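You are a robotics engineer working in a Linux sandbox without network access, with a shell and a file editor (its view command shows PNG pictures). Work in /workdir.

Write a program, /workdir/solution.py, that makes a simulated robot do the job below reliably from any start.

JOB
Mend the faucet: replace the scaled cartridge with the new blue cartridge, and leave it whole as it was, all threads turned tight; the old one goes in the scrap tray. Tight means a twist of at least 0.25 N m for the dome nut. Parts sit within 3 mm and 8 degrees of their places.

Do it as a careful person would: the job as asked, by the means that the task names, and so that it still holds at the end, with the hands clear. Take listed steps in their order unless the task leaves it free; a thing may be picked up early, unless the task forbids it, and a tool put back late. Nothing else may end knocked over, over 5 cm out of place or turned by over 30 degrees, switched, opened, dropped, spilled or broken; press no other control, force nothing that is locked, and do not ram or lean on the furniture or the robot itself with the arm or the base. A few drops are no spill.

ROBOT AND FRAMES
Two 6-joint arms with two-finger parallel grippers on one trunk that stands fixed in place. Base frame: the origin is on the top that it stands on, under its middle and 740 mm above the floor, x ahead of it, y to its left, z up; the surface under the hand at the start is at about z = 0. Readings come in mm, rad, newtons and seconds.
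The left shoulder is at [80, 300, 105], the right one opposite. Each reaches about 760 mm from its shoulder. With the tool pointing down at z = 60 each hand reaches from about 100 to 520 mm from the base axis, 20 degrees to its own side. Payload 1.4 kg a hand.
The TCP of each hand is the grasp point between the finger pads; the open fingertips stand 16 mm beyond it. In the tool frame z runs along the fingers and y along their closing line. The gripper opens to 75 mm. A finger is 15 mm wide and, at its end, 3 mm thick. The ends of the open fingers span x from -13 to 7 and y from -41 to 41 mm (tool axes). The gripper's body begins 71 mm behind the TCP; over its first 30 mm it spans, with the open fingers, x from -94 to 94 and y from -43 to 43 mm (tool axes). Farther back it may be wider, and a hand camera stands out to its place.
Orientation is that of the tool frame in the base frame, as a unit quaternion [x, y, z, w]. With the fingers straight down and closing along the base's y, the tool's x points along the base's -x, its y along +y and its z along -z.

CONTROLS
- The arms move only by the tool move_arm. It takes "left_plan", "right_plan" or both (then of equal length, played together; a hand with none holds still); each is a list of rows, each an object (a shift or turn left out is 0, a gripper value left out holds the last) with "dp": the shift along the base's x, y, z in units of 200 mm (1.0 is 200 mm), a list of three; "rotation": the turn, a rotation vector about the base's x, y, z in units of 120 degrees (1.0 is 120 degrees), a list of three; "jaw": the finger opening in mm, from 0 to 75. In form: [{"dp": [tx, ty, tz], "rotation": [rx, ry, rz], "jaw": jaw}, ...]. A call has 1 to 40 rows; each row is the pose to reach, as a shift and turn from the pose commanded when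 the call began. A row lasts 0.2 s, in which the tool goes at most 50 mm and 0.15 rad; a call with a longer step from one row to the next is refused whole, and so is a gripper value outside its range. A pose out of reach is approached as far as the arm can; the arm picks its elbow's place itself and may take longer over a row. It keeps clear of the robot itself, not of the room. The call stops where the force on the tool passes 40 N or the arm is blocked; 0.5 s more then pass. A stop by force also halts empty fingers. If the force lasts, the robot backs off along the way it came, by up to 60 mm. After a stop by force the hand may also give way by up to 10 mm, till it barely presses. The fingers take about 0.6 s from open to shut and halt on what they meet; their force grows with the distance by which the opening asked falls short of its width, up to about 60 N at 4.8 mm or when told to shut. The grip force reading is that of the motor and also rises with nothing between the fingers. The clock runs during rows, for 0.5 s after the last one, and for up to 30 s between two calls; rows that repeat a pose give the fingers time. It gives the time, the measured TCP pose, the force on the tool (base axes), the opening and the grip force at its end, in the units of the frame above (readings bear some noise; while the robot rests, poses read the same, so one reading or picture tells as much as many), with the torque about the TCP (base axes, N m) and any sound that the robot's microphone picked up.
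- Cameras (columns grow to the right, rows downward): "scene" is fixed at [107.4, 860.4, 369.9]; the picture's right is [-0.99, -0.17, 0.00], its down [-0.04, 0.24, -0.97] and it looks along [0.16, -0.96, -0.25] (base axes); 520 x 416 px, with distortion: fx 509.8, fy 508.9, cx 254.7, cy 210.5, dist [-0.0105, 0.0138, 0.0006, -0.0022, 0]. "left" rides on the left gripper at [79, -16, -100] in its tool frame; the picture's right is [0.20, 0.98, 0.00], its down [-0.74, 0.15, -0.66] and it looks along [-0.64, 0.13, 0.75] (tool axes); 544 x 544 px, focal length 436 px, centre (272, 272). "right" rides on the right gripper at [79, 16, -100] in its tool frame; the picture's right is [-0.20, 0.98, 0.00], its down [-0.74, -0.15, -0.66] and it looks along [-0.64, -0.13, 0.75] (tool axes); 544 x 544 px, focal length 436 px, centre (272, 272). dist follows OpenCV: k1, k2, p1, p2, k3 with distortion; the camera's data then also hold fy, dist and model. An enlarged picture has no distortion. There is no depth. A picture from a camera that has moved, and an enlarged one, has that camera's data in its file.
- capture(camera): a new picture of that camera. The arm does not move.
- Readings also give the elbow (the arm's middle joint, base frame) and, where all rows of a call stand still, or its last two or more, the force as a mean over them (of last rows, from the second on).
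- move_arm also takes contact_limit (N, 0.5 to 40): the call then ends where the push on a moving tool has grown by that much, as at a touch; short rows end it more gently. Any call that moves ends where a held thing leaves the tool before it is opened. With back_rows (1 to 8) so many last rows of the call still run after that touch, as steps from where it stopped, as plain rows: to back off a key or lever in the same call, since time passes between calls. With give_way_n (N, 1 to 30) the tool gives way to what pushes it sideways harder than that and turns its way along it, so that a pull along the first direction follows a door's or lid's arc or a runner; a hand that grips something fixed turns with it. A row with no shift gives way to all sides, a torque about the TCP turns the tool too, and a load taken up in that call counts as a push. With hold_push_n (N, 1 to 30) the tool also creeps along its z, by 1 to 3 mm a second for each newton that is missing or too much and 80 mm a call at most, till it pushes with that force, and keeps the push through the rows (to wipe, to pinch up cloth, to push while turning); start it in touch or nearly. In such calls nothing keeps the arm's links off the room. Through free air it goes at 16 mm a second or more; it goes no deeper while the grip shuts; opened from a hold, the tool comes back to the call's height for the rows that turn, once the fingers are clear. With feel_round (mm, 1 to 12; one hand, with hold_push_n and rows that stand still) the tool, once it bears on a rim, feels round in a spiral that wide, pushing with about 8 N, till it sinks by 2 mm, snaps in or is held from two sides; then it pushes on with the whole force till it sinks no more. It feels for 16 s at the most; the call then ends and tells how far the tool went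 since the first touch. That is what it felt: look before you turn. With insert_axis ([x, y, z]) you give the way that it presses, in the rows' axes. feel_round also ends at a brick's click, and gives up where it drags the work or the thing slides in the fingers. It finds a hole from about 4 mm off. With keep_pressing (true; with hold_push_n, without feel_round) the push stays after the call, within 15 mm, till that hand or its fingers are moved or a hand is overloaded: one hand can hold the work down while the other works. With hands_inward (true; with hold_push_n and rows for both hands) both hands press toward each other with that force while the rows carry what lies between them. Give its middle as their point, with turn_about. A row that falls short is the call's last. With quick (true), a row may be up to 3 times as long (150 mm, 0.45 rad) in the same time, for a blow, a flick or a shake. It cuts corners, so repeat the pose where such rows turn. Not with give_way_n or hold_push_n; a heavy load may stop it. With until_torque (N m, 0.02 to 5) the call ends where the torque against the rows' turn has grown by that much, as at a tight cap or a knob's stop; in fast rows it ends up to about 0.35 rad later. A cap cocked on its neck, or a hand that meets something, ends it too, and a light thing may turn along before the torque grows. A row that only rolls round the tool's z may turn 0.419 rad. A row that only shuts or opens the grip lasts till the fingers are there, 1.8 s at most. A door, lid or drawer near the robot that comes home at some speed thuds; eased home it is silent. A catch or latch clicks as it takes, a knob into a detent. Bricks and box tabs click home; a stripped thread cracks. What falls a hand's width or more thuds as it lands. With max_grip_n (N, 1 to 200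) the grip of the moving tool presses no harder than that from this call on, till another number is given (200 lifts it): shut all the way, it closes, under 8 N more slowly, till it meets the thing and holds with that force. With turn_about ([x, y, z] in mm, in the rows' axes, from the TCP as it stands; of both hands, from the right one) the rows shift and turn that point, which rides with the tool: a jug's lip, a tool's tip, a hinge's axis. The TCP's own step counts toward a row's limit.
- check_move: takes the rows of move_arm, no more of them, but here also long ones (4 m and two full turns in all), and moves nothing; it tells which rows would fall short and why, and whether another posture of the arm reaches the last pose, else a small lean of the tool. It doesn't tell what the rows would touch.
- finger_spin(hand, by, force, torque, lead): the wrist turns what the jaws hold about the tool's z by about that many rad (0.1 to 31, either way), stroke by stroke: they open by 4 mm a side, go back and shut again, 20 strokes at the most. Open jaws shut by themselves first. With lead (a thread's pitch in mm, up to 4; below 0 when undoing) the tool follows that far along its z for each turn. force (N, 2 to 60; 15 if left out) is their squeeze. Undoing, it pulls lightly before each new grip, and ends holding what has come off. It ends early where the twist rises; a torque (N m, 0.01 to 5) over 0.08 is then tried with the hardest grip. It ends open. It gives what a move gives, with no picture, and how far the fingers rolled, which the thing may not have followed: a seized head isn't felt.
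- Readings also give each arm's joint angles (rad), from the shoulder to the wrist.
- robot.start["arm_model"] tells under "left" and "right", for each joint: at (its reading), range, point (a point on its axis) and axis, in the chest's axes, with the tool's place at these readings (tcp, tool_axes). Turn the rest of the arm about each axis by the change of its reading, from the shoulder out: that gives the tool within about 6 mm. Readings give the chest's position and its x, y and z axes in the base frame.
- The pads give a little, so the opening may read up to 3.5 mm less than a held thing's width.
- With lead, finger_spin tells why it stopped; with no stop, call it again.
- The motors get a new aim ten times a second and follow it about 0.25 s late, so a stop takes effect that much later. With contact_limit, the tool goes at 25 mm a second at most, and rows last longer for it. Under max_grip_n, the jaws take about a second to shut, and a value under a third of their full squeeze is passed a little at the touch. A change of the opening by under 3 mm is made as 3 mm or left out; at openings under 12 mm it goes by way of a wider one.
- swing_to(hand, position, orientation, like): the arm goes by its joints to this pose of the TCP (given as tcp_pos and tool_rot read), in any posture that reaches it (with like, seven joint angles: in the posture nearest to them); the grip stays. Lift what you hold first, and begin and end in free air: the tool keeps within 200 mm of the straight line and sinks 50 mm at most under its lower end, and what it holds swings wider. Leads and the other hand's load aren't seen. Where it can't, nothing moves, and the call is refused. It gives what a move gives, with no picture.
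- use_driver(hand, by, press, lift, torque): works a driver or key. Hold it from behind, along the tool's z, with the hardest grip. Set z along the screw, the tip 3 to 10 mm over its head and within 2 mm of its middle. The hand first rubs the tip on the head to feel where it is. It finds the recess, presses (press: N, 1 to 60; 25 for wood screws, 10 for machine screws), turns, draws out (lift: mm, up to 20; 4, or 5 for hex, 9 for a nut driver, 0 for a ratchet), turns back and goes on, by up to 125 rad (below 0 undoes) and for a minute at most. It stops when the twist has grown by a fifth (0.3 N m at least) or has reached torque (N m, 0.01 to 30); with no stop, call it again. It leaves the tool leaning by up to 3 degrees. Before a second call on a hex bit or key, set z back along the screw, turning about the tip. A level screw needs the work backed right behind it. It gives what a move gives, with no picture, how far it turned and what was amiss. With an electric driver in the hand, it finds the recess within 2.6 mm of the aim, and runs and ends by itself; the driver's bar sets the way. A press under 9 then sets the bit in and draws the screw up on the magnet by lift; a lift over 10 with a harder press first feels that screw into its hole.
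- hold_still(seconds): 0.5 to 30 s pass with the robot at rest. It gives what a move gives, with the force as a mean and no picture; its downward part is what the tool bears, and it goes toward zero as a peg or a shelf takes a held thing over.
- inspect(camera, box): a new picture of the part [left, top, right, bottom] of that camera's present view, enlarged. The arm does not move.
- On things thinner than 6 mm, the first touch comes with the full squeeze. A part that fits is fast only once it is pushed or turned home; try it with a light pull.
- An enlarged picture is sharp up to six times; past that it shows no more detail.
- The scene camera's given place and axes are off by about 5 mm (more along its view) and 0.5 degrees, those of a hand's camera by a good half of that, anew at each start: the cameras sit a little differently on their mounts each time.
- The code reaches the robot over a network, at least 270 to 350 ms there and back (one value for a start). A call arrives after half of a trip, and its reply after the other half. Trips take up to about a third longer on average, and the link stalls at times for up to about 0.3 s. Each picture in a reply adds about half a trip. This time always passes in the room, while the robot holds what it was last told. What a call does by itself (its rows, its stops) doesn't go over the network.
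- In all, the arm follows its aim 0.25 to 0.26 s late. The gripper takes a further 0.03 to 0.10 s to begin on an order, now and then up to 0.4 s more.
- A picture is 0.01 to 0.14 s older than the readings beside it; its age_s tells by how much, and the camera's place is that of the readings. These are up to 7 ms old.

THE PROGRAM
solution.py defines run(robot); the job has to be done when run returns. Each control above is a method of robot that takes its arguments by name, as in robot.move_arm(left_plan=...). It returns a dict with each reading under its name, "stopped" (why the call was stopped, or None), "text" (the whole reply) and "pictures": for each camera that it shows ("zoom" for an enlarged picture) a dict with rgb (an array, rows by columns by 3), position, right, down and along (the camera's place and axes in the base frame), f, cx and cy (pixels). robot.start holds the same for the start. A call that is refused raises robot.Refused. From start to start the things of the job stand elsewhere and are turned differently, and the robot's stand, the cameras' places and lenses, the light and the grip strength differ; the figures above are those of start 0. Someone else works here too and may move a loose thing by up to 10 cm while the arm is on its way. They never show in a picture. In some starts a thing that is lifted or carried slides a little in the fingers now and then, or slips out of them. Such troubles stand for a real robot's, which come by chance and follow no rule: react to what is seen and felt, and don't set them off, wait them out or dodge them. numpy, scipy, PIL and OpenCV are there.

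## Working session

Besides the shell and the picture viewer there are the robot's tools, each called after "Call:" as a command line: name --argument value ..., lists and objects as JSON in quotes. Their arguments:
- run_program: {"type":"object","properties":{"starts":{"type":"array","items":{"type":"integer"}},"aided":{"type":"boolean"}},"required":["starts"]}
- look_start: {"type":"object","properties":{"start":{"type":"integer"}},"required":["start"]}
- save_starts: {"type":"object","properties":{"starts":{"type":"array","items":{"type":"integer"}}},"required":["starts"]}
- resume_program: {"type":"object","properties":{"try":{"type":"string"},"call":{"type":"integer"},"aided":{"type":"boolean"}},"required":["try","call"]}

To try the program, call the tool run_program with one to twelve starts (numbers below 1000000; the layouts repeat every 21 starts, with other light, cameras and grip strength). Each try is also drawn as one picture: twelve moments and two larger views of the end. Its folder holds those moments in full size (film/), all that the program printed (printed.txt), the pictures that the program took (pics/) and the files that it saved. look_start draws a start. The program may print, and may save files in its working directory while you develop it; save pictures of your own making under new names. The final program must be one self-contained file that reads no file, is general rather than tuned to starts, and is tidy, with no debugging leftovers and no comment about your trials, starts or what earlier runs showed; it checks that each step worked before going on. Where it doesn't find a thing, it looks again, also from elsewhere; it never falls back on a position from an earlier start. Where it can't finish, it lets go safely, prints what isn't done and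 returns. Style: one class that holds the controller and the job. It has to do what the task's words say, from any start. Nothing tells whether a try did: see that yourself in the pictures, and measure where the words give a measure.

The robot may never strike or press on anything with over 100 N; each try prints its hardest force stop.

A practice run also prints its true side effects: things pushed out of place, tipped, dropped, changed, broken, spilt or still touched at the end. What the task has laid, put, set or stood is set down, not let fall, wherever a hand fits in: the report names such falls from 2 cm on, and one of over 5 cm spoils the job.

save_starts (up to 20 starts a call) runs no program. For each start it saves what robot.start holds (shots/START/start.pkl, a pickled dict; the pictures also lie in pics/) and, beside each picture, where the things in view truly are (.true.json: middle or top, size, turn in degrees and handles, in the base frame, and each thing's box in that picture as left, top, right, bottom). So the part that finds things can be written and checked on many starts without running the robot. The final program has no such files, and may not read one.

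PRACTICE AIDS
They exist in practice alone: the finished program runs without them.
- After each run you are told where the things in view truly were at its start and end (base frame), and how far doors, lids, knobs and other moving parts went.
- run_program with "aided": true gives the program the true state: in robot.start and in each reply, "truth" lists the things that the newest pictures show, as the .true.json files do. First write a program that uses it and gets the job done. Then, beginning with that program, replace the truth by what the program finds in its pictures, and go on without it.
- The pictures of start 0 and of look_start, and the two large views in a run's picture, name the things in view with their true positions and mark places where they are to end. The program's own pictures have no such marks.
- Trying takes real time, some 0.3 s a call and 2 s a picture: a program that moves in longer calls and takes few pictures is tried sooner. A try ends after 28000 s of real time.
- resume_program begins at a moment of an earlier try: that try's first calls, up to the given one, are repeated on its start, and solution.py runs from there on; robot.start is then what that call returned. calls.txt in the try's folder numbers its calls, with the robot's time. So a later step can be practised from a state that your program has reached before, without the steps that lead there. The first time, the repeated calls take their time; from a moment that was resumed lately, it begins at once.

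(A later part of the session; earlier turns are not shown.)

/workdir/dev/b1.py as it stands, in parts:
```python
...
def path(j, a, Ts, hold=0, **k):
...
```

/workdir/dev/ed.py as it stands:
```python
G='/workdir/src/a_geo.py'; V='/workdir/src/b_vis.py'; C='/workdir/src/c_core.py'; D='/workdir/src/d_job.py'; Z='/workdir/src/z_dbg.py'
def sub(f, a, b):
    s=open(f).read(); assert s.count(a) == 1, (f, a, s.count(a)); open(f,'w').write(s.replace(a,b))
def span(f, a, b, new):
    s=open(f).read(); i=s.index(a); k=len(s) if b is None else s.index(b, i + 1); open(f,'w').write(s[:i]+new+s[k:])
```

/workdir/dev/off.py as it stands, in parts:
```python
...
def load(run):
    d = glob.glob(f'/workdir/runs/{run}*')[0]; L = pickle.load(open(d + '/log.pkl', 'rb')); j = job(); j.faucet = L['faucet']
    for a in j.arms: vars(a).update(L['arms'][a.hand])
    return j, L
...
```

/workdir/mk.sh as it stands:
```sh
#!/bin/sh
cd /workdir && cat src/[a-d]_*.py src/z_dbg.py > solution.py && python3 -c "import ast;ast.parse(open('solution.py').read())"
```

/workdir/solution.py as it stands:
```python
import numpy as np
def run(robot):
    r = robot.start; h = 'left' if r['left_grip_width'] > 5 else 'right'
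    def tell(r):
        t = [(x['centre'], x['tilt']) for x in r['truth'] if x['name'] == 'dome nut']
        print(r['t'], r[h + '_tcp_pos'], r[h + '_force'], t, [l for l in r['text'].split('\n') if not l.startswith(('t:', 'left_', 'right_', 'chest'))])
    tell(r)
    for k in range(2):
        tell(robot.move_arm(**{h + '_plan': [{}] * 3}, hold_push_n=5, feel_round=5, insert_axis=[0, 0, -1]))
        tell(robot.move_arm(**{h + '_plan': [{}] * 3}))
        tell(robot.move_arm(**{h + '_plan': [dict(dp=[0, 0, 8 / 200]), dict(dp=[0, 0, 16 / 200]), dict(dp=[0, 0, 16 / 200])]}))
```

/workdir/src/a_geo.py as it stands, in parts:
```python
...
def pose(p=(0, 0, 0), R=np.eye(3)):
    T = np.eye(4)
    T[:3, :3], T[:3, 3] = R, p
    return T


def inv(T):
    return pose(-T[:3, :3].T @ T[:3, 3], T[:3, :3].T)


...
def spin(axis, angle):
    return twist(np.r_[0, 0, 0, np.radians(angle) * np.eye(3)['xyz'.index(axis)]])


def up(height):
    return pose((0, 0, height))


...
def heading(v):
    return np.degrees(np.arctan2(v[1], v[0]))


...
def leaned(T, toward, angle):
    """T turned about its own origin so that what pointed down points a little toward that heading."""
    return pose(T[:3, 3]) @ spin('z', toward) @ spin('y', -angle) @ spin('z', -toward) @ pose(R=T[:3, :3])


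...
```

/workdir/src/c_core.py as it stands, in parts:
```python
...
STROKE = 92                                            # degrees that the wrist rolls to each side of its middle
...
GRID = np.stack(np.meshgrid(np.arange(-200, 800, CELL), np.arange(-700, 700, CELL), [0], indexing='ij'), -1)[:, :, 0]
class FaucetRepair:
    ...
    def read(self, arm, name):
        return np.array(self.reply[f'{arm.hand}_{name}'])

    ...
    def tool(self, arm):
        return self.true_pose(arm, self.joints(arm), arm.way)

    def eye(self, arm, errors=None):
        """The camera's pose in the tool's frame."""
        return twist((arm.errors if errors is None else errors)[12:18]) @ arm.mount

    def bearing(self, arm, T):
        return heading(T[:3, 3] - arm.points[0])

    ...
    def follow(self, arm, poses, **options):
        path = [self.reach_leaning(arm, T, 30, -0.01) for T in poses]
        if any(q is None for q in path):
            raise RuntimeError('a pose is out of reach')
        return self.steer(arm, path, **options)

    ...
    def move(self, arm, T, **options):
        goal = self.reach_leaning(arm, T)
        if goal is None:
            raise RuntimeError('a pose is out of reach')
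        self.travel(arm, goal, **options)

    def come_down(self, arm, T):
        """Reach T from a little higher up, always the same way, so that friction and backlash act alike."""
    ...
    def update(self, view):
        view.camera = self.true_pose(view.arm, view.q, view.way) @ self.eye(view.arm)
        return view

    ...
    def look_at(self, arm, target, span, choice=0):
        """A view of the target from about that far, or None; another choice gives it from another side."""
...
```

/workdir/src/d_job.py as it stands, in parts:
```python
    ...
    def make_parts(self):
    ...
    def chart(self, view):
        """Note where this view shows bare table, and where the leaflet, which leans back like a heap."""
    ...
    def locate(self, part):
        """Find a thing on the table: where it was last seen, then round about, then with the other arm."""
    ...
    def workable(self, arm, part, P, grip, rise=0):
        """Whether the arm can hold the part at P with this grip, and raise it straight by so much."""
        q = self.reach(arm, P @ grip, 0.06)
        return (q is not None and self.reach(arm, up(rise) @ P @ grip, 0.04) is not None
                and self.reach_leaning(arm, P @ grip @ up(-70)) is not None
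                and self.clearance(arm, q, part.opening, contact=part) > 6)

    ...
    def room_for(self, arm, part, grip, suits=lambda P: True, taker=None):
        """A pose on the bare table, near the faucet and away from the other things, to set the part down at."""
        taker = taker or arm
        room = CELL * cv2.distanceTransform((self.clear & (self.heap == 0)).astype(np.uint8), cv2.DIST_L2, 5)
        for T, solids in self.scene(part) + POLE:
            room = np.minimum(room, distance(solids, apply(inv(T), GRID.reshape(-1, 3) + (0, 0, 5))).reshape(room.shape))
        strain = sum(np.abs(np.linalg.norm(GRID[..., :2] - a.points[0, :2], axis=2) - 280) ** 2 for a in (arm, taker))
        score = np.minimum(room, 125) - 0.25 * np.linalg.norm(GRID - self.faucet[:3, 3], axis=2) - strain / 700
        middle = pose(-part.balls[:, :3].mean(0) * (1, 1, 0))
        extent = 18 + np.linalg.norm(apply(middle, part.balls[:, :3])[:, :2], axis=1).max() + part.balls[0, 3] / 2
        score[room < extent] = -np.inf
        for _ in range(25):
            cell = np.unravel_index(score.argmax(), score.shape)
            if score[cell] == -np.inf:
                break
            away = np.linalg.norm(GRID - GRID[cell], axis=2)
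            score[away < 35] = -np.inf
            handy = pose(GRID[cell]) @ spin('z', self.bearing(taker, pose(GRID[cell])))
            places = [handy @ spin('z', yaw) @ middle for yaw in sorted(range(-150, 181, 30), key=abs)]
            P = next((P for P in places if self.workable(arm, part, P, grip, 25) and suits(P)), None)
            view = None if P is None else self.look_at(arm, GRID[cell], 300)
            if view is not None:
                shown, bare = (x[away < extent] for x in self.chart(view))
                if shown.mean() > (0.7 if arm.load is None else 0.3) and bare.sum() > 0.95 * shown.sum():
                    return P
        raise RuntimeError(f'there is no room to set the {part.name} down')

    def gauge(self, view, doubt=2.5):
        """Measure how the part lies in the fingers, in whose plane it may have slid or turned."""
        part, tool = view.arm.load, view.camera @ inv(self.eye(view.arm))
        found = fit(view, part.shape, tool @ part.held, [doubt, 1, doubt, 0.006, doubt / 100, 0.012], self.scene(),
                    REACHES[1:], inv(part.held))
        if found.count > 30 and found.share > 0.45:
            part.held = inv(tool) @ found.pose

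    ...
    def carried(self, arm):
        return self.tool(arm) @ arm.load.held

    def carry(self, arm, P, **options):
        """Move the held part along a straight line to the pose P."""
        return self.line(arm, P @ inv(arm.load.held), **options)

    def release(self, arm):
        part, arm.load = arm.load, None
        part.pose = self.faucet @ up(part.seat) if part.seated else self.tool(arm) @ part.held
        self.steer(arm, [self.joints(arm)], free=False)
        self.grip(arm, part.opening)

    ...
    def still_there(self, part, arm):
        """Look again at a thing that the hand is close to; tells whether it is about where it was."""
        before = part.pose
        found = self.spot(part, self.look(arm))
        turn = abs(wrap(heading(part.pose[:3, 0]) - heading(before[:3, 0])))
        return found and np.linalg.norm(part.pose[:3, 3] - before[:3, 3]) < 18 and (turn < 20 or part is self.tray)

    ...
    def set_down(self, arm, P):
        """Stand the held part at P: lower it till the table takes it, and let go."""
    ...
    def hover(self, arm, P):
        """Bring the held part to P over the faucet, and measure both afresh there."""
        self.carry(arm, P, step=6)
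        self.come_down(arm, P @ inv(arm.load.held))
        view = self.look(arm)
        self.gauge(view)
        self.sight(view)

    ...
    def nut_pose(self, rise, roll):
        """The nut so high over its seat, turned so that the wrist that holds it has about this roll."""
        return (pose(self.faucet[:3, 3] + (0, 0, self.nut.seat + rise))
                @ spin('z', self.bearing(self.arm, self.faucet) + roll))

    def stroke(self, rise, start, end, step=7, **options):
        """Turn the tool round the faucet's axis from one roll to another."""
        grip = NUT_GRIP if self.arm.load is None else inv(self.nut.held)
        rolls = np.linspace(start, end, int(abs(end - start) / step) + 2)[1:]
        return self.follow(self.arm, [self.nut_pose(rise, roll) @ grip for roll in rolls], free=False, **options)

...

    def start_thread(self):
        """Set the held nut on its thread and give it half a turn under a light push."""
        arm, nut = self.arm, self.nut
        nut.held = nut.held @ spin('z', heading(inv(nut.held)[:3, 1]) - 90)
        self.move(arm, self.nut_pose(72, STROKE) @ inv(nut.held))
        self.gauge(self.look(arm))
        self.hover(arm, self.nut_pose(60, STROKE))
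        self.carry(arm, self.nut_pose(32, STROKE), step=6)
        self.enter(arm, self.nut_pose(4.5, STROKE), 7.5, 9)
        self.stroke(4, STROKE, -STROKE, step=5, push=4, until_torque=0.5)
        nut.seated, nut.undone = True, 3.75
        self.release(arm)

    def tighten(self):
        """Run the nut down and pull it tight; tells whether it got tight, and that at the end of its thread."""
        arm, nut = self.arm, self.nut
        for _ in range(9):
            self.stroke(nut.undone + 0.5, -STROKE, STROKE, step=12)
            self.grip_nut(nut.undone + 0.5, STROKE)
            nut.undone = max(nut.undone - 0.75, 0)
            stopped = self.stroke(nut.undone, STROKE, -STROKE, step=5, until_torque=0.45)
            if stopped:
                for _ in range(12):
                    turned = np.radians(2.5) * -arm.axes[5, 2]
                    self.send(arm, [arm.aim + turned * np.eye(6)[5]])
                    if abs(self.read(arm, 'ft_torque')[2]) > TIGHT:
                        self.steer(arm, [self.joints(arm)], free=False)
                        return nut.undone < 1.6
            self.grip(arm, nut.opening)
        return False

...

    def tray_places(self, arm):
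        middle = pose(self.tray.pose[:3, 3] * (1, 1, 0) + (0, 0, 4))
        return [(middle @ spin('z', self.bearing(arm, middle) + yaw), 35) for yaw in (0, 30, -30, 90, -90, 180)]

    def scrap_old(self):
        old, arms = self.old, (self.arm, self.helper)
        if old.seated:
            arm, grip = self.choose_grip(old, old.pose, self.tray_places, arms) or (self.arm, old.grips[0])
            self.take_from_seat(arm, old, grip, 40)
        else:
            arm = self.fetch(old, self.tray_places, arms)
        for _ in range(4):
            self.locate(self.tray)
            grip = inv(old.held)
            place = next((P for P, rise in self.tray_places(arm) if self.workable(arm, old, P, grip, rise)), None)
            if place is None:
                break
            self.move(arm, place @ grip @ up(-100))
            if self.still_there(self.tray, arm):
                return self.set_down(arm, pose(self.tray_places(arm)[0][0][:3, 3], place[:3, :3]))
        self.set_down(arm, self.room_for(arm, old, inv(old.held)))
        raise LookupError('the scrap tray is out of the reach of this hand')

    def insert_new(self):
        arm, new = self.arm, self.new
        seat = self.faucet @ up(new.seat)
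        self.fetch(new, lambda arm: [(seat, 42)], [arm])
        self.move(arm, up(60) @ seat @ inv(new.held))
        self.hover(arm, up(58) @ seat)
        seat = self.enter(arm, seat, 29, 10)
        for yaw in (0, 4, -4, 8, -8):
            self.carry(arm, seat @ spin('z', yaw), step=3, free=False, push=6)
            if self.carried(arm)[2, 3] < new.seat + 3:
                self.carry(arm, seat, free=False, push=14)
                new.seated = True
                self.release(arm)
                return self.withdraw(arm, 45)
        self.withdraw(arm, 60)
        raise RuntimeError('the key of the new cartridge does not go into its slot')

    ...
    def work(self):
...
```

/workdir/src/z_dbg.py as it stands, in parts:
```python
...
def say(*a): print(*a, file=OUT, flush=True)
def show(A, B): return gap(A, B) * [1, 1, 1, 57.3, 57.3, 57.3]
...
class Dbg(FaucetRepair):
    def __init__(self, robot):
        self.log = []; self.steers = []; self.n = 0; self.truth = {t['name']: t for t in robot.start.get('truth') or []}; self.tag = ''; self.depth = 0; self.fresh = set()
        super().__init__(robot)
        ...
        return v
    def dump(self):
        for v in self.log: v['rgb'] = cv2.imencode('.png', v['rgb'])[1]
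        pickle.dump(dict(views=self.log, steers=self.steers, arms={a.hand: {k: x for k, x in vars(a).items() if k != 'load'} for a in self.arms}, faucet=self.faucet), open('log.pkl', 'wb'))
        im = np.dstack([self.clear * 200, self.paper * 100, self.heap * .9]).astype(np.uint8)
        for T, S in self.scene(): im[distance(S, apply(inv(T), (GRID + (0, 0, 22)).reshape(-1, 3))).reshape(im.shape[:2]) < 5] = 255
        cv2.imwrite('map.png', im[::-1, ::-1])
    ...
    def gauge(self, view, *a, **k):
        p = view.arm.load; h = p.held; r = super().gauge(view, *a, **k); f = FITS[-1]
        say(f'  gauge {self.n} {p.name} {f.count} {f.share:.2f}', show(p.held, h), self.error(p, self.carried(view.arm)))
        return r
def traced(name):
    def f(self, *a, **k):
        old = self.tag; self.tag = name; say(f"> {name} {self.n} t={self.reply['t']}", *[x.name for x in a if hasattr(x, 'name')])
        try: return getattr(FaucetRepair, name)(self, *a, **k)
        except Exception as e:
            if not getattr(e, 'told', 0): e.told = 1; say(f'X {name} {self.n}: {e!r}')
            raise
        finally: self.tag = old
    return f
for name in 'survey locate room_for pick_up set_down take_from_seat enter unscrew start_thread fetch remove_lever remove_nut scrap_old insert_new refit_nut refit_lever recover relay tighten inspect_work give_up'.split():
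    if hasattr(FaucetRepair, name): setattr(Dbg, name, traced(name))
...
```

```bash
cd /workdir; sed -n 58,70p runs/025_start0/calls.txt | cut -c1-400; cat runs/025_start0/printed.txt | head -30; for s in 1 2 3 4 5; do echo start $s; sed -n '/^> unscrew/,/^> set_down/p' runs/025_start$s/dbg.txt | cut -c1-200; done
```

```text
58 122.7 s move_arm
59 123.0 s capture
60 125.4 s move_arm
61 129.8 s move_arm
62 130.1 s capture
63 138.1 s move_arm
64 138.6 s capture
65 145.1 s move_arm
66 152.2 s move_arm
67 154.1 s move_arm
68 161.7 s move_arm
69 163.2 s move_arm
70 169.9 s move_arm
FAILED 478 RuntimeError('the dome nut does not go into its place')
start 1
> unscrew 66 t=153.0
  sight 69 l True 267 0.61 [-2.3 -0.1 -0.2 -0.3  0.1 -0.2]
    go 71 l tool [ -2.8  -1.7 116. ] yaw -123 tilt 179.7 F [ 1.7 -1.2  1.2] tz -0.01 w 68.6 g 0.1 | true [ 0.  0. 95.] yaw 0 tilt 0  lag5 18
  sight 72 l True 171 0.51 [ 0.2  1.3 -0.6 -0.2 -0.3 -0.4]
    go 73 l tool [ -0.4   2.2 116.6] yaw 54 tilt 179.9 F [ 1.5 -1.9  1.4] tz 0.04 w 68.6 g 0.0 | true [ 0.  0. 95.] yaw 0 tilt 0  lag5 -22
  sight 74 l True 191 0.48 [-0.5 -1.3  0.7 -0.1  0.6  0.4]
    go 76 l tool [ -2.1  -3.2 117.7] yaw -123 tilt 179.4 F [ 0.3 -1.9 -0.2] tz -0.07 w 48.8 g 59.1 | true [ 0.  0. 96.] yaw -176 tilt 0 {'until_torque': 2} lag5 28
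    go 78 l tool [  1.6   2.4 118.3] yaw 54 tilt 179.7 F [ 0.7 -1.5  1.2] tz 0.08 w 67.5 g 0.0 | true [ 0.  0. 96.] yaw -176 tilt 0  lag5 -18
    go 80 l tool [ -2.3  -4.  119.3] yaw -123 tilt 179.5 F [ 0.8 -0.9  1.4] tz -0.04 w 48.0 g 58.4 | true [ 0.  0. 97.] yaw 9 tilt 0 {'until_torque': 2} lag5 23
    go 82 l tool [  1.7   2.  119. ] yaw 53 tilt 179.8 F [ 0.7 -1.5 -0.3] tz 0.04 w 67.9 g 0.1 | true [ 0.  0. 97.] yaw 9 tilt 0  lag5 -16
    go 84 l tool [ -2.6  -3.6 119.4] yaw -123 tilt 179.4 F [ 3.6 -2.3  2.5] tz -0.09 w 47.6 g 60.0 | true [ 0.  0. 98.] yaw -168 tilt 0 {'until_torque': 2} lag5 13
    go 86 l tool [  0.5   2.3 119. ] yaw 54 tilt 179.8 F [ 2.1 -1.4  0.6] tz 0.02 w 67.5 g 0.0 | true [ 0.  0. 98.] yaw -167 tilt 0  lag5 -20
    go 88 l tool [ -2.   -2.9 120.6] yaw -123 tilt 179.5 F [ 1.3 -0.1  1. ] tz -0.05 w 47.6 g 59.1 | true [ 0.  0. 98.] yaw 15 tilt 0 {'until_torque': 2} lag5 20
    go 90 l tool [  1.6   1.2 120.5] yaw 54 tilt 179.8 F [ 2.2 -0.8  1.1] tz 0.04 w 67.9 g 0.0 | true [ 0.  0. 98.] yaw 15 tilt 0  lag5 -20
    go 92 l tool [ -1.8  -3.  121.6] yaw -123 tilt 179.4 F [ 0.4 -1.3  1. ] tz -0.10 w 48.0 g 58.9 | true [ 0.  0. 99.] yaw -163 tilt 0 {'until_torque': 2} lag5 27
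    go 93 l tool [ -2.7  -2.6 120.5] yaw -127 tilt 179.6 F [-1.  -1.7  0.2] tz 0.11 w 48.0 g 59.1 | true [ 0.  0. 99.] yaw -166 tilt 0  lag5 -32
    go 94 l tool [ -3.3  -2.7 121.9] yaw -127 tilt 179.5 F [-1.1 -1.8 -8.1] tz 0.02 w 48.0 g 58.6 | true [ 0.  0. 99.] yaw -167 tilt 0  lag5 -4
    go 95 l tool [ -2.2  -3.2 121.6] yaw -127 tilt 179.3 F [ 3.3 -1.2  2.9] tz 0.03 w 48.0 g 58.2 | true [ 0.  0. 99.] yaw -167 tilt 0  lag5 -4
    go 97 l tool [  0.4   1.4 120.5] yaw 54 tilt 179.9 F [ 1.5 -1.   1.6] tz 0.02 w 68.2 g 0.2 | true [ 0.  0. 99.] yaw -167 tilt 0  lag5 -22
    go 99 l tool [ -1.4  -2.8 121.5] yaw -123 tilt 179.5 F [ 1.4 -0.5  1.4] tz -0.02 w 48.0 g 58.1 | true [  0.   0. 100.] yaw 15 tilt 0 {'until_torque': 2} lag5 20
    go 100 l tool [ -2.8  -1.8 122.2] yaw -127 tilt 179.6 F [-1.8 -0.8 -2.7] tz 0.04 w 48.0 g 58.5 | true [  0.   0. 101.] yaw 11 tilt 0  lag5 -22
    go 101 l tool [ -3.2  -2.7 128.5] yaw -127 tilt 179.5 F [-0.3  0.1 -1.1] tz -0.02 w 48.0 g 58.6 | true [  0.   1. 106.] yaw 11 tilt 0  lag5 -4
> set_down 104 t=286.8
start 2
> unscrew 51 t=113.2
  sight 54 r True 209 0.55 [-2.5 -1.5 -0.2  0.3  0.  -0.2]
    go 56 r tool [  1.5  -2.6 115.5] yaw -38 tilt 179.6 F [1.5 2.7 1.3] tz 0.00 w 68.7 g 0.0 | true [ 0.  0. 95.] yaw 0 tilt 0  lag5 -21
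  sight 57 r False 151 0.37 [0.  0.3 1.4 0.3 0.2 0.3]
    go 58 r tool [ -2.4   1.6 115.9] yaw 139 tilt 179.5 F [1.3 1.3 1.2] tz 0.01 w 68.7 g 0.0 | true [ 0.  0. 95.] yaw 0 tilt 0  lag5 18
  sight 59 r True 150 0.44 [ 0.   0.8 -1.   0.5  0.1  0.1]
    go 61 r tool [ -0.7  -1.1 117.8] yaw -38 tilt 179.8 F [0.4 2.4 2.3] tz -0.05 w 47.7 g 59.8 | true [ 0.  0. 96.] yaw -176 tilt 0 {'until_torque': 2} lag5 -27
    go 63 r tool [ -2.3   0.8 116.2] yaw 139 tilt 179.6 F [1.7 1.2 0.3] tz 0.02 w 67.8 g 0.1 | true [ 0.  0. 96.] yaw -176 tilt 0  lag5 17
    go 65 r tool [ -0.   -1.2 117.1] yaw -38 tilt 179.7 F [0.1 2.1 0.5] tz -0.09 w 47.7 g 59.1 | true [ 0.  0. 97.] yaw 6 tilt 0 {'until_torque': 2} lag5 -32
    go 67 r tool [ -2.6   1.1 117. ] yaw 139 tilt 179.6 F [1.6 1.2 0.3] tz 0.03 w 67.8 g 0.2 | true [ 0.  0. 97.] yaw 6 tilt 0  lag5 17
    go 69 r tool [  0.4  -1.1 117.7] yaw -39 tilt 179.7 F [-0.6  0.9 -0.3] tz -0.05 w 48.0 g 59.1 | true [ 0.  0. 98.] yaw -172 tilt 0 {'until_torque': 2} lag5 -38
    go 71 r tool [ -2.3   1.3 117.8] yaw 139 tilt 179.7 F [1.6 2.2 1.6] tz 0.01 w 68.1 g 0.0 | true [ 0.  0. 98.] yaw -172 tilt 0  lag5 18
    go 73 r tool [  0.2  -1.4 119. ] yaw -38 tilt 179.8 F [-1.5  1.4 -0.2] tz -0.08 w 48.3 g 59.4 | true [ 0.  0. 98.] yaw 10 tilt 0 {'until_torque': 2} lag5 -33
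    go 75 r tool [ -2.3   1.4 119. ] yaw 139 tilt 179.7 F [2.1 2.2 1. ] tz -0.02 w 68.4 g 0.1 | true [ 0.  0. 98.] yaw 10 tilt 0  lag5 18
    go 77 r tool [  0.4  -1.  120.1] yaw -39 tilt 179.8 F [-1.1  0.5  0.8] tz -0.05 w 48.6 g 59.3 | true [ 0.  0. 99.] yaw -168 tilt 0 {'until_torque': 2} lag5 -35
    go 78 r tool [  0.8  -2.2 119.1] yaw -42 tilt 179.6 F [-1.  -3.7 -2.9] tz 0.05 w 48.6 g 59.7 | true [ 0.  0. 99.] yaw -171 tilt 0  lag5 25
    go 79 r tool [  0.3  -2.3 119.6] yaw -42 tilt 179.1 F [ -1.8  -5.  -10.8] tz 0.01 w 48.6 g 59.3 | true [ 0.  0. 99.] yaw -171 tilt 0  lag5 -3
    go 80 r tool [  0.7  -2.2 119.8] yaw -42 tilt 179.5 F [1.  2.2 3.6] tz 0.03 w 48.6 g 59.9 | true [ 0.  0. 99.] yaw -171 tilt 0  lag5 -8
    go 82 r tool [ -2.3   1.3 119.3] yaw 139 tilt 179.7 F [ 1.1  1.4 -0.1] tz 0.04 w 67.5 g 0.0 | true [ 0.  0. 99.] yaw -171 tilt 0  lag5 20
    go 84 r tool [  0.2  -0.9 120.4] yaw -38 tilt 179.6 F [1.2 2.2 1.3] tz -0.05 w 48.6 g 60.3 | true [  0.   0. 100.] yaw 12 tilt 0 {'until_torque': 2} lag5 -24
    go 85 r tool [  0.6  -2.4 121.9] yaw -42 tilt 179.9 F [-1.5 -1.  -1.5] tz 0.01 w 48.6 g 59.8 | true [  0.   0. 102.] yaw 7 tilt 0  lag5 17
    go 86 r tool [ -0.9  -3.9 130.9] yaw -42 tilt 179.6 F [-1.4 -2.1 -2.4] tz -0.03 w 48.6 g 59.2 | true [ -1.  -2. 111.] yaw 7 tilt 0  lag5 -2
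> set_down 89 t=247.3
start 3
> unscrew 49 t=101.8
  sight 52 l True 216 0.53 [-2.   0.3 -1.9 -0.2 -0.  -0.4]
    go 54 l tool [ -1.4  -1.5 113.1] yaw -125 tilt 179.3 F [ 2.3 -2.1  0.2] tz -0.02 w 68.8 g 0.0 | true [ 0.  0. 95.] yaw 0 tilt 0  lag5 17
  sight 55 l True 142 0.44 [-0.2  0.   1.3  0.1 -0.4 -0.2]
    go 56 l tool [  2.9   1.4 112.5] yaw 51 tilt 179.2 F [ 2.6 -1.4  0.3] tz 0.04 w 68.8 g 0.2 | true [ 0.  0. 95.] yaw 0 tilt 0  lag5 -20
  sight 57 l False 151 0.40 [-0.4  0.1  2.1 -0.8  0.4 -0.1]
    go 59 l tool [  9.7  10.9 113.2] yaw -125 tilt 176.6 F [3.7 3.4 1.2] tz -0.12 w 42.6 g 58.9 | true [ 0.  0. 96.] yaw -126 tilt 0 {'until_torque': 2} lag5 34
    go 61 l tool [  1.2   1.3 113.5] yaw 51 tilt 179.3 F [ 1.8 -1.6  1.4] tz 0.03 w 67.6 g 0.1 | true [ 0.  0. 96.] yaw -125 tilt 0  lag5 -22
    go 63 l tool [ -1.1  -4.4 113.3] yaw -126 tilt 179.3 F [ 0.3 -1.6 -1.2] tz -0.07 w 49.0 g 59.2 | true [ 0.  0. 97.] yaw 58 tilt 0 {'until_torque': 2} lag5 27
    go 65 l tool [  2.5   1.3 114.7] yaw 51 tilt 179.1 F [ 1.5 -1.7  0.7] tz 0.06 w 68.0 g 0.1 | true [ 0.  0. 97.] yaw 58 tilt 0  lag5 -20
    go 67 l tool [ -1.8  -5.2 114.8] yaw -126 tilt 179.1 F [ 0.1 -1.5 -0.2] tz -0.07 w 48.6 g 58.8 | true [ 0.  0. 98.] yaw -119 tilt 0 {'until_torque': 2} lag5 31
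    go 69 l tool [  2.1   1.3 115.2] yaw 51 tilt 179.2 F [ 1.5 -0.9  0.3] tz 0.07 w 68.4 g 0.1 | true [ 0.  0. 98.] yaw -119 tilt 0  lag5 -18
    go 71 l tool [ -1.6  -4.9 115.6] yaw -126 tilt 179.3 F [ 0.1 -0.8 -0.1] tz -0.10 w 47.9 g 59.0 | true [ 0.  0. 99.] yaw 65 tilt 0 {'until_torque': 2} lag5 31
    go 73 l tool [  1.6   1.3 115.7] yaw 51 tilt 179.0 F [ 2.  -1.7  1.4] tz -0.01 w 68.0 g 0.0 | true [ 0.  0. 99.] yaw 65 tilt 0  lag5 -22
    go 75 l tool [ -1.4  -4.8 116. ] yaw -126 tilt 179.3 F [-0.3 -1.9 -1.4] tz -0.10 w 47.9 g 59.9 | true [ 0.  0. 99.] yaw -113 tilt 0 {'until_torque': 2} lag5 32
    go 76 l tool [ -2.3  -4.1 116.2] yaw -129 tilt 179.4 F [-1.5 -3.3 -3.5] tz 0.02 w 47.9 g 59.7 | true [ 0.  0. 99.] yaw -115 tilt 0  lag5 -46
    go 77 l tool [ -3.1  -4.2 116.2] yaw -129 tilt 179.0 F [-6.   0.5 -8.4] tz 0.04 w 47.9 g 59.3 | true [ 0.  0. 99.] yaw -115 tilt 0  lag5 1
    go 78 l tool [ -2.3  -5.4 116.1] yaw -129 tilt 179.2 F [-2.5  1.7  0.7] tz 0.01 w 47.9 g 59.5 | true [ 0.  0. 99.] yaw -115 tilt 0  lag5 8
    go 80 l tool [  2.3   1.5 116.5] yaw 51 tilt 179.0 F [ 2.2 -1.6  0.1] tz 0.03 w 67.6 g 0.1 | true [ 0.  0. 99.] yaw -115 tilt 0  lag5 -18
    go 82 l tool [ -0.9  -4.6 116.7] yaw -126 tilt 179.0 F [ 0.  -1.4  0.1] tz -0.03 w 47.9 g 59.6 | true [  0.   0. 100.] yaw 68 tilt 0 {'until_torque': 2} lag5 25
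    go 83 l tool [ -2.2  -3.5 118.9] yaw -130 tilt 179.3 F [-2.4 -1.1 -3. ] tz 0.03 w 47.9 g 60.3 | true [  0.   1. 103.] yaw 64 tilt 0  lag5 -22
    go 84 l tool [ -4.5  -3.2 125. ] yaw -130 tilt 178.8 F [-1.7  1.  -1.8] tz 0.01 w 47.9 g 59.9 | true [ -2.   2. 109.] yaw 64 tilt 0  lag5 -0
> set_down 87 t=239.6
start 4
> unscrew 55 t=115.1
  sight 58 r True 217 0.54 [-2.2 -0.9 -1.5 -0.  -0.1  0. ]
    go 60 r tool [  1.8  -0.7 116.3] yaw -49 tilt 179.7 F [2.7 0.7 0.7] tz -0.03 w 68.7 g 0.1 | true [ 0.  0. 95.] yaw 0 tilt 0  lag5 -14
  sight 61 r True 179 0.47 [ 0.7  0.9  1.4 -0.3  0.3 -0.1]
    go 62 r tool [ -0.3   1.6 115.9] yaw 127 tilt 179.6 F [2.7 1.  1.1] tz 0.02 w 68.7 g 0.1 | true [ 0.  0. 95.] yaw 0 tilt 0  lag5 23
  sight 63 r True 163 0.50 [ 0.4 -1.5 -0.7  0.3 -0.4  0.4]
    go 65 r tool [  1.1   0.4 117.4] yaw -50 tilt 179.7 F [ 0.2  0.  -0.4] tz -0.06 w 48.3 g 50.7 | true [ 0.  0. 96.] yaw -179 tilt 0 {'until_torque': 2} lag5 -29
    go 67 r tool [ -0.7   2.7 116.4] yaw 127 tilt 179.4 F [2.5 2.9 1.3] tz 0.03 w 68.4 g 0.1 | true [ 0.  0. 96.] yaw -178 tilt 0  lag5 16
    go 69 r tool [  1.2  -0.3 116.9] yaw -50 tilt 179.8 F [0.9 1.8 0.4] tz -0.08 w 48.9 g 51.4 | true [ 0.  0. 97.] yaw 4 tilt 0 {'until_torque': 2} lag5 -29
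    go 71 r tool [ -1.    2.6 117. ] yaw 127 tilt 179.8 F [1.6 0.8 2.1] tz 0.01 w 67.8 g 0.1 | true [ 0.  0. 97.] yaw 4 tilt 0  lag5 18
    go 73 r tool [  0.9   0.4 117.9] yaw -49 tilt 179.7 F [1.8 3.1 1.3] tz -0.06 w 48.9 g 51.5 | true [ 0.  0. 98.] yaw -172 tilt 0 {'until_torque': 2} lag5 -15
    go 75 r tool [ -0.4   3.3 118.6] yaw 127 tilt 179.6 F [3.1 2.3 1.3] tz -0.01 w 67.8 g 0.0 | true [ 0.  0. 98.] yaw -171 tilt 0  lag5 18
    go 77 r tool [  0.8   0.4 118.7] yaw -50 tilt 179.6 F [0.9 1.6 1.5] tz -0.05 w 48.9 g 51.5 | true [ 0.  0. 98.] yaw 12 tilt 0 {'until_torque': 2} lag5 -25
    go 79 r tool [ -0.2   3.5 118.7] yaw 127 tilt 179.5 F [3.2 0.9 0.4] tz 0.02 w 68.1 g 0.0 | true [ 0.  0. 98.] yaw 12 tilt 0  lag5 14
    go 81 r tool [  1.2   0.4 119.5] yaw -49 tilt 179.7 F [0.8 1.1 0.6] tz -0.08 w 48.9 g 51.4 | true [ 0.  0. 99.] yaw -164 tilt 0 {'until_torque': 2} lag5 -22
    go 82 r tool [  1.8  -1.4 120.1] yaw -53 tilt 180.0 F [2.7 0.1 0. ] tz 0.06 w 48.9 g 52.2 | true [ 0.  0. 99.] yaw -167 tilt 0  lag5 35
    go 83 r tool [  1.6  -1.9 120.3] yaw -53 tilt 179.5 F [-2.9 -3.3 -7.7] tz 0.00 w 48.9 g 51.9 | true [ 0.  0. 99.] yaw -167 tilt 0  lag5 -2
    go 84 r tool [  1.9  -0.8 120.3] yaw -53 tilt 179.8 F [-0.1  1.7 -0.7] tz -0.06 w 48.9 g 51.9 | true [ 0.  0. 99.] yaw -167 tilt 0  lag5 -4
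    go 86 r tool [  0.5   2.7 119.7] yaw 127 tilt 179.7 F [2.3 1.4 1.5] tz 0.04 w 67.8 g 0.2 | true [ 0.  0. 99.] yaw -167 tilt 0  lag5 21
    go 88 r tool [  1.3   0.7 119.8] yaw -49 tilt 180.0 F [2.  1.7 1.8] tz -0.02 w 48.6 g 51.6 | true [  0.   0. 100.] yaw 17 tilt 0 {'until_torque': 2} lag5 -23
    go 89 r tool [  0.7  -2.3 121.4] yaw -54 tilt 179.7 F [-0.5  0.  -2.4] tz 0.00 w 48.6 g 51.8 | true [ -1.  -1. 102.] yaw 12 tilt 1  lag5 16
    go 90 r tool [ -1.2  -3.7 128. ] yaw -55 tilt 179.8 F [-2.3  0.  -1.7] tz -0.01 w 48.6 g 51.8 | true [ -3.  -2. 108.] yaw 12 tilt 0  lag5 -5
> set_down 93 t=248.5
start 5
> unscrew 59 t=143.2
  sight 62 l True 171 0.48 [-2.1 -0.2 -0.5  0.7 -0.  -0.5]
    go 64 l tool [ -2.5  -0.8 113. ] yaw -151 tilt 178.9 F [ 0.5 -1.1  0.7] tz -0.02 w 68.6 g 0.0 | true [ 0.  0. 95.] yaw 0 tilt 0  lag5 20
  sight 65 l True 209 0.52 [-0.4  0.   1.6  0.1  0.1  0.2]
    go 66 l tool [  2.7   1.  112.8] yaw 25 tilt 179.0 F [ 1.6 -2.8  1. ] tz 0.04 w 68.6 g 0.1 | true [ 0.  0. 95.] yaw 0 tilt 0  lag5 -17
  sight 67 l True 235 0.54 [-1.6 -0.1  1.4 -0.2  0.1 -0.3]
    go 69 l tool [ -3.9  -0.6 112. ] yaw -153 tilt 178.6 F [-1.   1.4 -0.5] tz -0.05 w 48.3 g 56.0 | true [ 0.  0. 96.] yaw -175 tilt 0 {'until_torque': 2} lag5 46
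    go 71 l tool [  0.6   1.3 112.4] yaw 25 tilt 178.9 F [ 1.2 -2.   0.2] tz 0.04 w 68.3 g 0.0 | true [ 0.  0. 96.] yaw -174 tilt 0  lag5 -23
    go 73 l tool [ -2.7   0.6 113.1] yaw -153 tilt 178.8 F [-1.   2.8  0.1] tz -0.12 w 47.8 g 57.2 | true [ 0.  0. 97.] yaw 10 tilt 0 {'until_torque': 2} lag5 53
    go 75 l tool [  1.4  -0.3 113.2] yaw 25 tilt 179.1 F [ 1.3 -2.4  0.6] tz 0.07 w 67.8 g 0.1 | true [ 0.  0. 97.] yaw 10 tilt 0  lag5 -18
    go 77 l tool [ -3.2  -0.1 113.1] yaw -153 tilt 178.4 F [-0.9  3.6 -0.7] tz -0.02 w 47.8 g 57.7 | true [ 0.  0. 98.] yaw -169 tilt 0 {'until_torque': 2} lag5 53
    go 79 l tool [  1.3  -0.1 113.8] yaw 25 tilt 178.9 F [ 2.2 -2.8  0.5] tz 0.02 w 67.8 g 0.1 | true [ 0.  0. 98.] yaw -168 tilt 0  lag5 -18
    go 81 l tool [ -2.7   0.3 114.3] yaw -153 tilt 178.4 F [0.7 1.7 0.2] tz -0.04 w 47.8 g 57.2 | true [ 0.  0. 98.] yaw 12 tilt 0 {'until_torque': 2} lag5 53
    go 83 l tool [  0.8   0.7 115.1] yaw 25 tilt 179.0 F [ 0.2 -2.8  1.6] tz 0.02 w 67.8 g 0.1 | true [ 0.  0. 98.] yaw 12 tilt 0  lag5 -21
    go 85 l tool [ -2.5   0.4 115.6] yaw -153 tilt 178.5 F [-0.7  3.6 -0.4] tz -0.06 w 47.8 g 56.7 | true [ 0.  0. 99.] yaw -169 tilt 0 {'until_torque': 2} lag5 59
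    go 86 l tool [ -3.    1.2 115.8] yaw -155 tilt 178.9 F [-0.4  0.7 -3.6] tz 0.08 w 47.8 g 56.8 | true [ 0.  0. 99.] yaw -171 tilt 0  lag5 -26
    go 87 l tool [ -3.9   1.7 116.7] yaw -155 tilt 178.2 F [-4.3  6.8 -5.3] tz 0.06 w 47.8 g 57.6 | true [ 0.  0. 99.] yaw -171 tilt 0  lag5 3
    go 88 l tool [ -2.6   0.3 116.3] yaw -155 tilt 178.6 F [1.2 1.  2. ] tz 0.06 w 47.8 g 57.0 | true [ 0.  0. 99.] yaw -171 tilt 0  lag5 2
    go 90 l tool [  1.2   0.1 115. ] yaw 25 tilt 178.7 F [ 0.1 -2.7  0. ] tz 0.02 w 67.8 g 0.0 | true [ 0.  0. 99.] yaw -171 tilt 0  lag5 -18
    go 92 l tool [ -2.4  -0.1 115.5] yaw -152 tilt 178.1 F [ 1.3 -0.6  1.1] tz -0.04 w 47.8 g 57.4 | true [  0.   0. 100.] yaw 12 tilt 1 {'until_torque': 2} lag5 32
    go 93 l tool [ -2.9   0.6 115.6] yaw -156 tilt 178.8 F [-0.5  0.2 -2.1] tz -0.01 w 47.8 g 58.1 | true [  0.   0. 100.] yaw 8 tilt 1  lag5 -17
    go 94 l tool [ -2.7   0.5 125. ] yaw -156 tilt 178.8 F [-1.1  2.5 -1.6] tz -0.01 w 47.8 g 57.6 | true [  0.   0. 110.] yaw 8 tilt 1  lag5 6
> set_down 97 t=276.8
```

```bash
cd /workdir/dev; cat > p1.py <<'EOF'
from ed import *
# snapshots for resuming
sub(Z, "self.log = []; self.steers = [];", "self.snaps = {}; self.log = []; self.steers = [];")
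sub(Z, "    def dump(self):\n", '''    def snap(self, name):
        import copy, zlib
        d = copy.deepcopy({k: v for k, v in vars(self).items() if k not in ('robot', 'reply', 'log', 'steers', 'snaps')})
        for p in d['parts']: p.shape = None
        self.snaps[self.n, name] = zlib.compress(pickle.dumps(d))
    def dump(self):
        pickle.dump(self.snaps, open('snaps.pkl', 'wb'))
''')
sub(Z, "        old = self.tag; self.tag = name;", "        self.snap(name); old = self.tag; self.tag = name;")
sub(Z, "recover relay tighten", "recover relay tighten grip_nut wobble_on")
sub(Z, '''say(f"> {name}''', '''name == 'grip_nut' or say(f"> {name}''')
span(Z, "def run(robot):", None, '''def restore(robot, blob):
    import zlib, base64
    j = Dbg.__new__(Dbg); j.make_parts(); fresh = {p.name: p for p in j.parts}
    vars(j).update(pickle.loads(zlib.decompress(base64.b64decode(blob))))
    for p in j.parts:
        for k, v in vars(fresh[p.name]).items():
            if k not in ('pose', 'held', 'seated', 'undone'): setattr(p, k, v)
    j.robot, j.reply, j.log, j.steers, j.snaps = robot, robot.start, [], [], {}
    return j
BLOB = None
def run(robot):
    j = Dbg(robot) if BLOB is None else restore(robot, BLOB)
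    try:
        j.work() if BLOB is None else trial(j); print('END', j.n, j.reply['t'])
    except Exception as e:
        say(traceback.format_exc()); print('FAILED', j.n, repr(e))
    finally:
        j.dump()
''')
# tray
span(D, "    def tray_places(self, arm):", "    def scrap_old", '''    def tray_places(self, arm, leans=(0, 12)):
        """Poses for the old cartridge in the tray, with its foot swung outward where the tray is far away."""
        middle = pose(self.tray.pose[:3, 3] * (1, 1, 0)) @ spin('z', self.bearing(arm, self.tray.pose))
        return [(middle @ pose((-lean / 2, 0, 4 + 0.3 * lean)) @ spin('y', -lean) @ spin('z', yaw), 35)
                for lean in leans for yaw in sorted(range(-150, 181, 30), key=abs)]

''')
span(D, "        for _ in range(4):\n            self.locate(self.tray)", "    def insert_new", '''        for _ in range(4):
            self.locate(self.tray)
            grip, seen = inv(old.held), self.tray.pose
            places = self.tray_places(arm, (0, 12, 22))
            place = next((P for P, rise in places if self.workable(arm, old, P, grip, rise)), None)
            if place is None:
                break
            self.move(arm, up(100) @ place @ grip)
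            if self.still_there(self.tray, arm):
                return self.set_down(arm, pose((self.tray.pose - seen)[:3, 3] * (1, 1, 0)) @ place)
        self.set_down(arm, self.room_for(arm, old, inv(old.held)))
        raise LookupError('the scrap tray is out of the reach of this hand')

''')
sub(D, '''            view = None if P is None else self.look_at(arm, GRID[cell], 300)
            if view is not None:
                shown, bare = (x[away < extent] for x in self.chart(view))
                if shown.mean() > (0.7 if arm.load is None else 0.3) and bare.sum() > 0.95 * shown.sum():
                    return P
''', '''            if P is not None and arm.load is not None:
                return P
            view = None if P is None else self.look_at(arm, GRID[cell], 300)
            if view is not None:
                shown, bare = (x[away < extent] for x in self.chart(view))
                if shown.mean() > 0.7 and bare.sum() > 0.95 * shown.sum():
                    return P
''')
# nut entry
span(D, "    def start_thread(self):", "    def tighten", '''    def wobble_on(self, centre):
        """Work the held nut over the collar: tilted, its rim slides down the collar's edge toward the middle."""
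        arm = self.arm
        toward = heading(self.tool(arm)[:3, 0])
        self.come_down(arm, up(16) @ centre @ inv(self.nut.held))
        turns = np.arange(15, 661, 15)
        leans = 6 * np.minimum(1, np.minimum(turns, 660 - turns) / 90)
        poses = [leaned(up(8 + max(0, 8 - turn / 12)) @ centre, toward + turn, lean) for turn, lean in zip(turns, leans)]
        self.follow(arm, [P @ inv(self.nut.held) for P in poses], free=False)
        self.carry(arm, up(4) @ centre, step=2, free=False, push=3)
        return self.carried(arm)[2, 3] < centre[2, 3] + 8.5

    def start_thread(self):
        """Set the held nut on its thread and give it half a turn under a light push."""
        arm, nut = self.arm, self.nut
        nut.held = nut.held @ spin('z', heading(inv(nut.held)[:3, 1]) - 90)
        self.move(arm, self.nut_pose(72, STROKE) @ inv(nut.held))
        self.hover(arm, self.nut_pose(60, STROKE))
        self.carry(arm, self.nut_pose(32, STROKE), step=6)
        self.hover(arm, self.nut_pose(20, STROKE))
        for x in (0, 2.5, -2.5, 0):
            if self.wobble_on(self.nut_pose(0, STROKE) @ pose((x, 0, 0))):
                break
        else:
            raise RuntimeError('the dome nut does not go over the collar')
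        self.stroke(4, STROKE, -STROKE, step=5, push=4, until_torque=0.5)
        nut.seated, nut.undone = True, 3.75
        self.release(arm)

''')
sub(D, "        if found.count > 30 and found.share > 0.45:", "        if found.count > 30 and found.share > 0.45 and part is not self.nut:")
sub(Z, "show(p.held, h), self.error", "show(inv(view.camera @ inv(self.eye(view.arm))) @ f.pose, h), self.error")
EOF
python3 p1.py; cat > resume.py <<'EOF'
"""resume.py RUN CALL NAME file_with_trial"""
import sys, glob, pickle, base64, os
run, n, name, f = sys.argv[1:5]
os.system('/workdir/mk.sh')
S = pickle.load(open(glob.glob(f'/workdir/runs/{run}*')[0] + '/snaps.pkl', 'rb'))
code = open(f).read() if os.path.exists(f) else f'def trial(j):\n    {f}\n'
open('/workdir/solution.py', 'a').write(f"\nBLOB = {base64.b64encode(S[int(n), name])!r}\n" + code)
EOF
cd ..; ./mk.sh
```

```text
(no output)
```

Call:
run_program --starts '[0,1,2,4]' --aided true

```text
start 0: the program ran to its end; ended at 426 s after 161 calls; force stops 0; side effects: none; picture: runs/028_start0/film.png
truly, at the start (base frame, mm): blue cartridge middle [234.0, 294.0, 33.0], turned -89.0 degrees; dome nut middle [315.0, 100.0, 108.0], turned -90.0 degrees; lever handle middle [282.0, 100.0, 138.0], turned -90.0 degrees; scrap tray middle [338.0, -122.0, 15.0], turned -71.0 degrees; leaflet middle [594.0, 56.0, 133.0], turned -101.0 degrees; pen pot middle [710.0, -450.0, 49.0], turned -90.0 degrees; tool box middle [700.0, 590.0, 62.0], turned -90.0 degrees
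truly, at the end (base frame, mm): blue cartridge middle [234.0, 294.0, 33.0], turned -89.0 degrees; dome nut middle [186.0, -10.0, 13.0], turned 156.0 degrees; lever handle middle [377.0, 303.0, 14.0], turned -90.0 degrees; scaled cartridge middle [311.0, 435.0, 33.0], turned -60.0 degrees; tool box lid middle [699.0, 590.0, 167.0], turned to -0.0 degrees (shut 0.0, open 105.0)
truly, parts that move: tool box lid turns from 0 (shut) to 105 (open) degrees: -0 at the start, -0 to -0 on the way, -0 at the end
FAILED 161 RuntimeError(LookupError('the old cartridge is not where it was'))

start 1: the program ran to its end; ended at 155 s after 65 calls; force stops 0; side effects: none; picture: runs/028_start1/film.png
truly, at the start (base frame, mm): blue cartridge middle [240.0, 328.0, 33.0], turned 4.0 degrees; dome nut middle [315.0, 150.0, 108.0], turned -90.0 degrees; lever handle middle [282.0, 150.0, 138.0], turned -90.0 degrees; scrap tray middle [297.0, -172.0, 15.0], turned -91.0 degrees; leaflet middle [525.0, 139.0, 133.0], turned -104.0 degrees; pen pot middle [710.0, -400.0, 49.0], turned -90.0 degrees
truly, at the end (base frame, mm): blue cartridge middle [240.0, 328.0, 33.0], turned 4.0 degrees; dome nut middle [315.0, 150.0, 108.0], turned -90.0 degrees; lever handle middle [458.0, 202.0, 57.0], turned -122.0 degrees; scaled cartridge middle [314.0, 150.0, 111.0], turned -90.0 degrees; leaflet middle [527.0, 138.0, 133.0], turned -105.0 degrees; scrap tray middle [297.0, -172.0, 15.0], turned -91.0 degrees
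truly, parts that move: tool box lid turns from 0 (shut) to 105 (open) degrees: -0 at the start, -0 to -0 on the way, -0 at the end
FAILED 65 RuntimeError('slipped')

start 2: the program ran to its end; ended at 439 s after 166 calls; force stops 0; side effects: none; picture: runs/028_start2/film.png
truly, at the start (base frame, mm): blue cartridge middle [254.0, 134.0, 33.0], turned 118.0 degrees; dome nut middle [265.0, -50.0, 108.0], turned -90.0 degrees; lever handle middle [232.0, -50.0, 138.0], turned -90.0 degrees; scrap top [345.0, -207.0, 4.0], turned -114.0 degrees; scrap tray middle [345.0, -207.0, 15.0], turned -114.0 degrees; leaflet middle [573.0, -73.0, 133.0], turned -94.0 degrees; tool box lid middle [649.0, 440.0, 167.0], turned to -0.0 degrees (shut 0.0, open 105.0); tool box middle [650.0, 440.0, 62.0], turned -90.0 degrees; pen pot middle [660.0, -600.0, 49.0], turned -90.0 degrees
truly, at the end (base frame, mm): blue cartridge middle [254.0, 134.0, 33.0], turned 118.0 degrees; dome nut middle [187.0, -207.0, 13.0], turned 146.0 degrees; lever handle middle [148.0, 22.0, 14.0], turned -17.0 degrees; scaled cartridge middle [301.0, -397.0, 33.0], turned -111.0 degrees; scrap top [345.0, -207.0, 4.0], turned -114.0 degrees; scrap tray middle [345.0, -207.0, 15.0], turned -114.0 degrees; pen pot middle [660.0, -600.0, 49.0], turned -90.0 degrees
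truly, parts that move: tool box lid turns from 0 (shut) to 105 (open) degrees: -0 at the start, -0 to -0 on the way, -0 at the end
FAILED 166 RuntimeError(LookupError('the old cartridge is not where it was'))

start 4: the program ran to its end; ended at 424 s after 167 calls; force stops 0; side effects: none; picture: runs/028_start4/film.png
truly, at the start (base frame, mm): blue cartridge middle [130.0, 23.0, 33.0], turned 11.0 degrees; dome nut middle [315.0, -100.0, 108.0], turned -90.0 degrees; lever handle middle [282.0, -100.0, 138.0], turned -90.0 degrees; scrap tray middle [200.0, -418.0, 15.0], turned -110.0 degrees; leaflet middle [572.0, -84.0, 133.0], turned -80.0 degrees; tool box lid middle [699.0, 390.0, 167.0], turned to -0.0 degrees (shut 0.0, open 105.0); tool box middle [700.0, 390.0, 62.0], turned -90.0 degrees
truly, at the end (base frame, mm): blue cartridge middle [130.0, 23.0, 33.0], turned 11.0 degrees; dome nut middle [196.0, -33.0, 13.0], turned -142.0 degrees; lever handle middle [367.0, -300.0, 14.0], turned -90.0 degrees; scaled cartridge middle [383.0, -449.0, 33.0], turned -115.0 degrees; scrap tray middle [200.0, -418.0, 15.0], turned -110.0 degrees; pen pot middle [710.0, -650.0, 49.0], turned -90.0 degrees; leaflet middle [572.0, -84.0, 133.0], turned -80.0 degrees
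truly, parts that move: tool box lid turns from 0 (shut) to 105 (open) degrees: -0 at the start, -0 to -0 on the way, -0 at the end
FAILED 167 RuntimeError(LookupError('the old cartridge is not where it was'))
```

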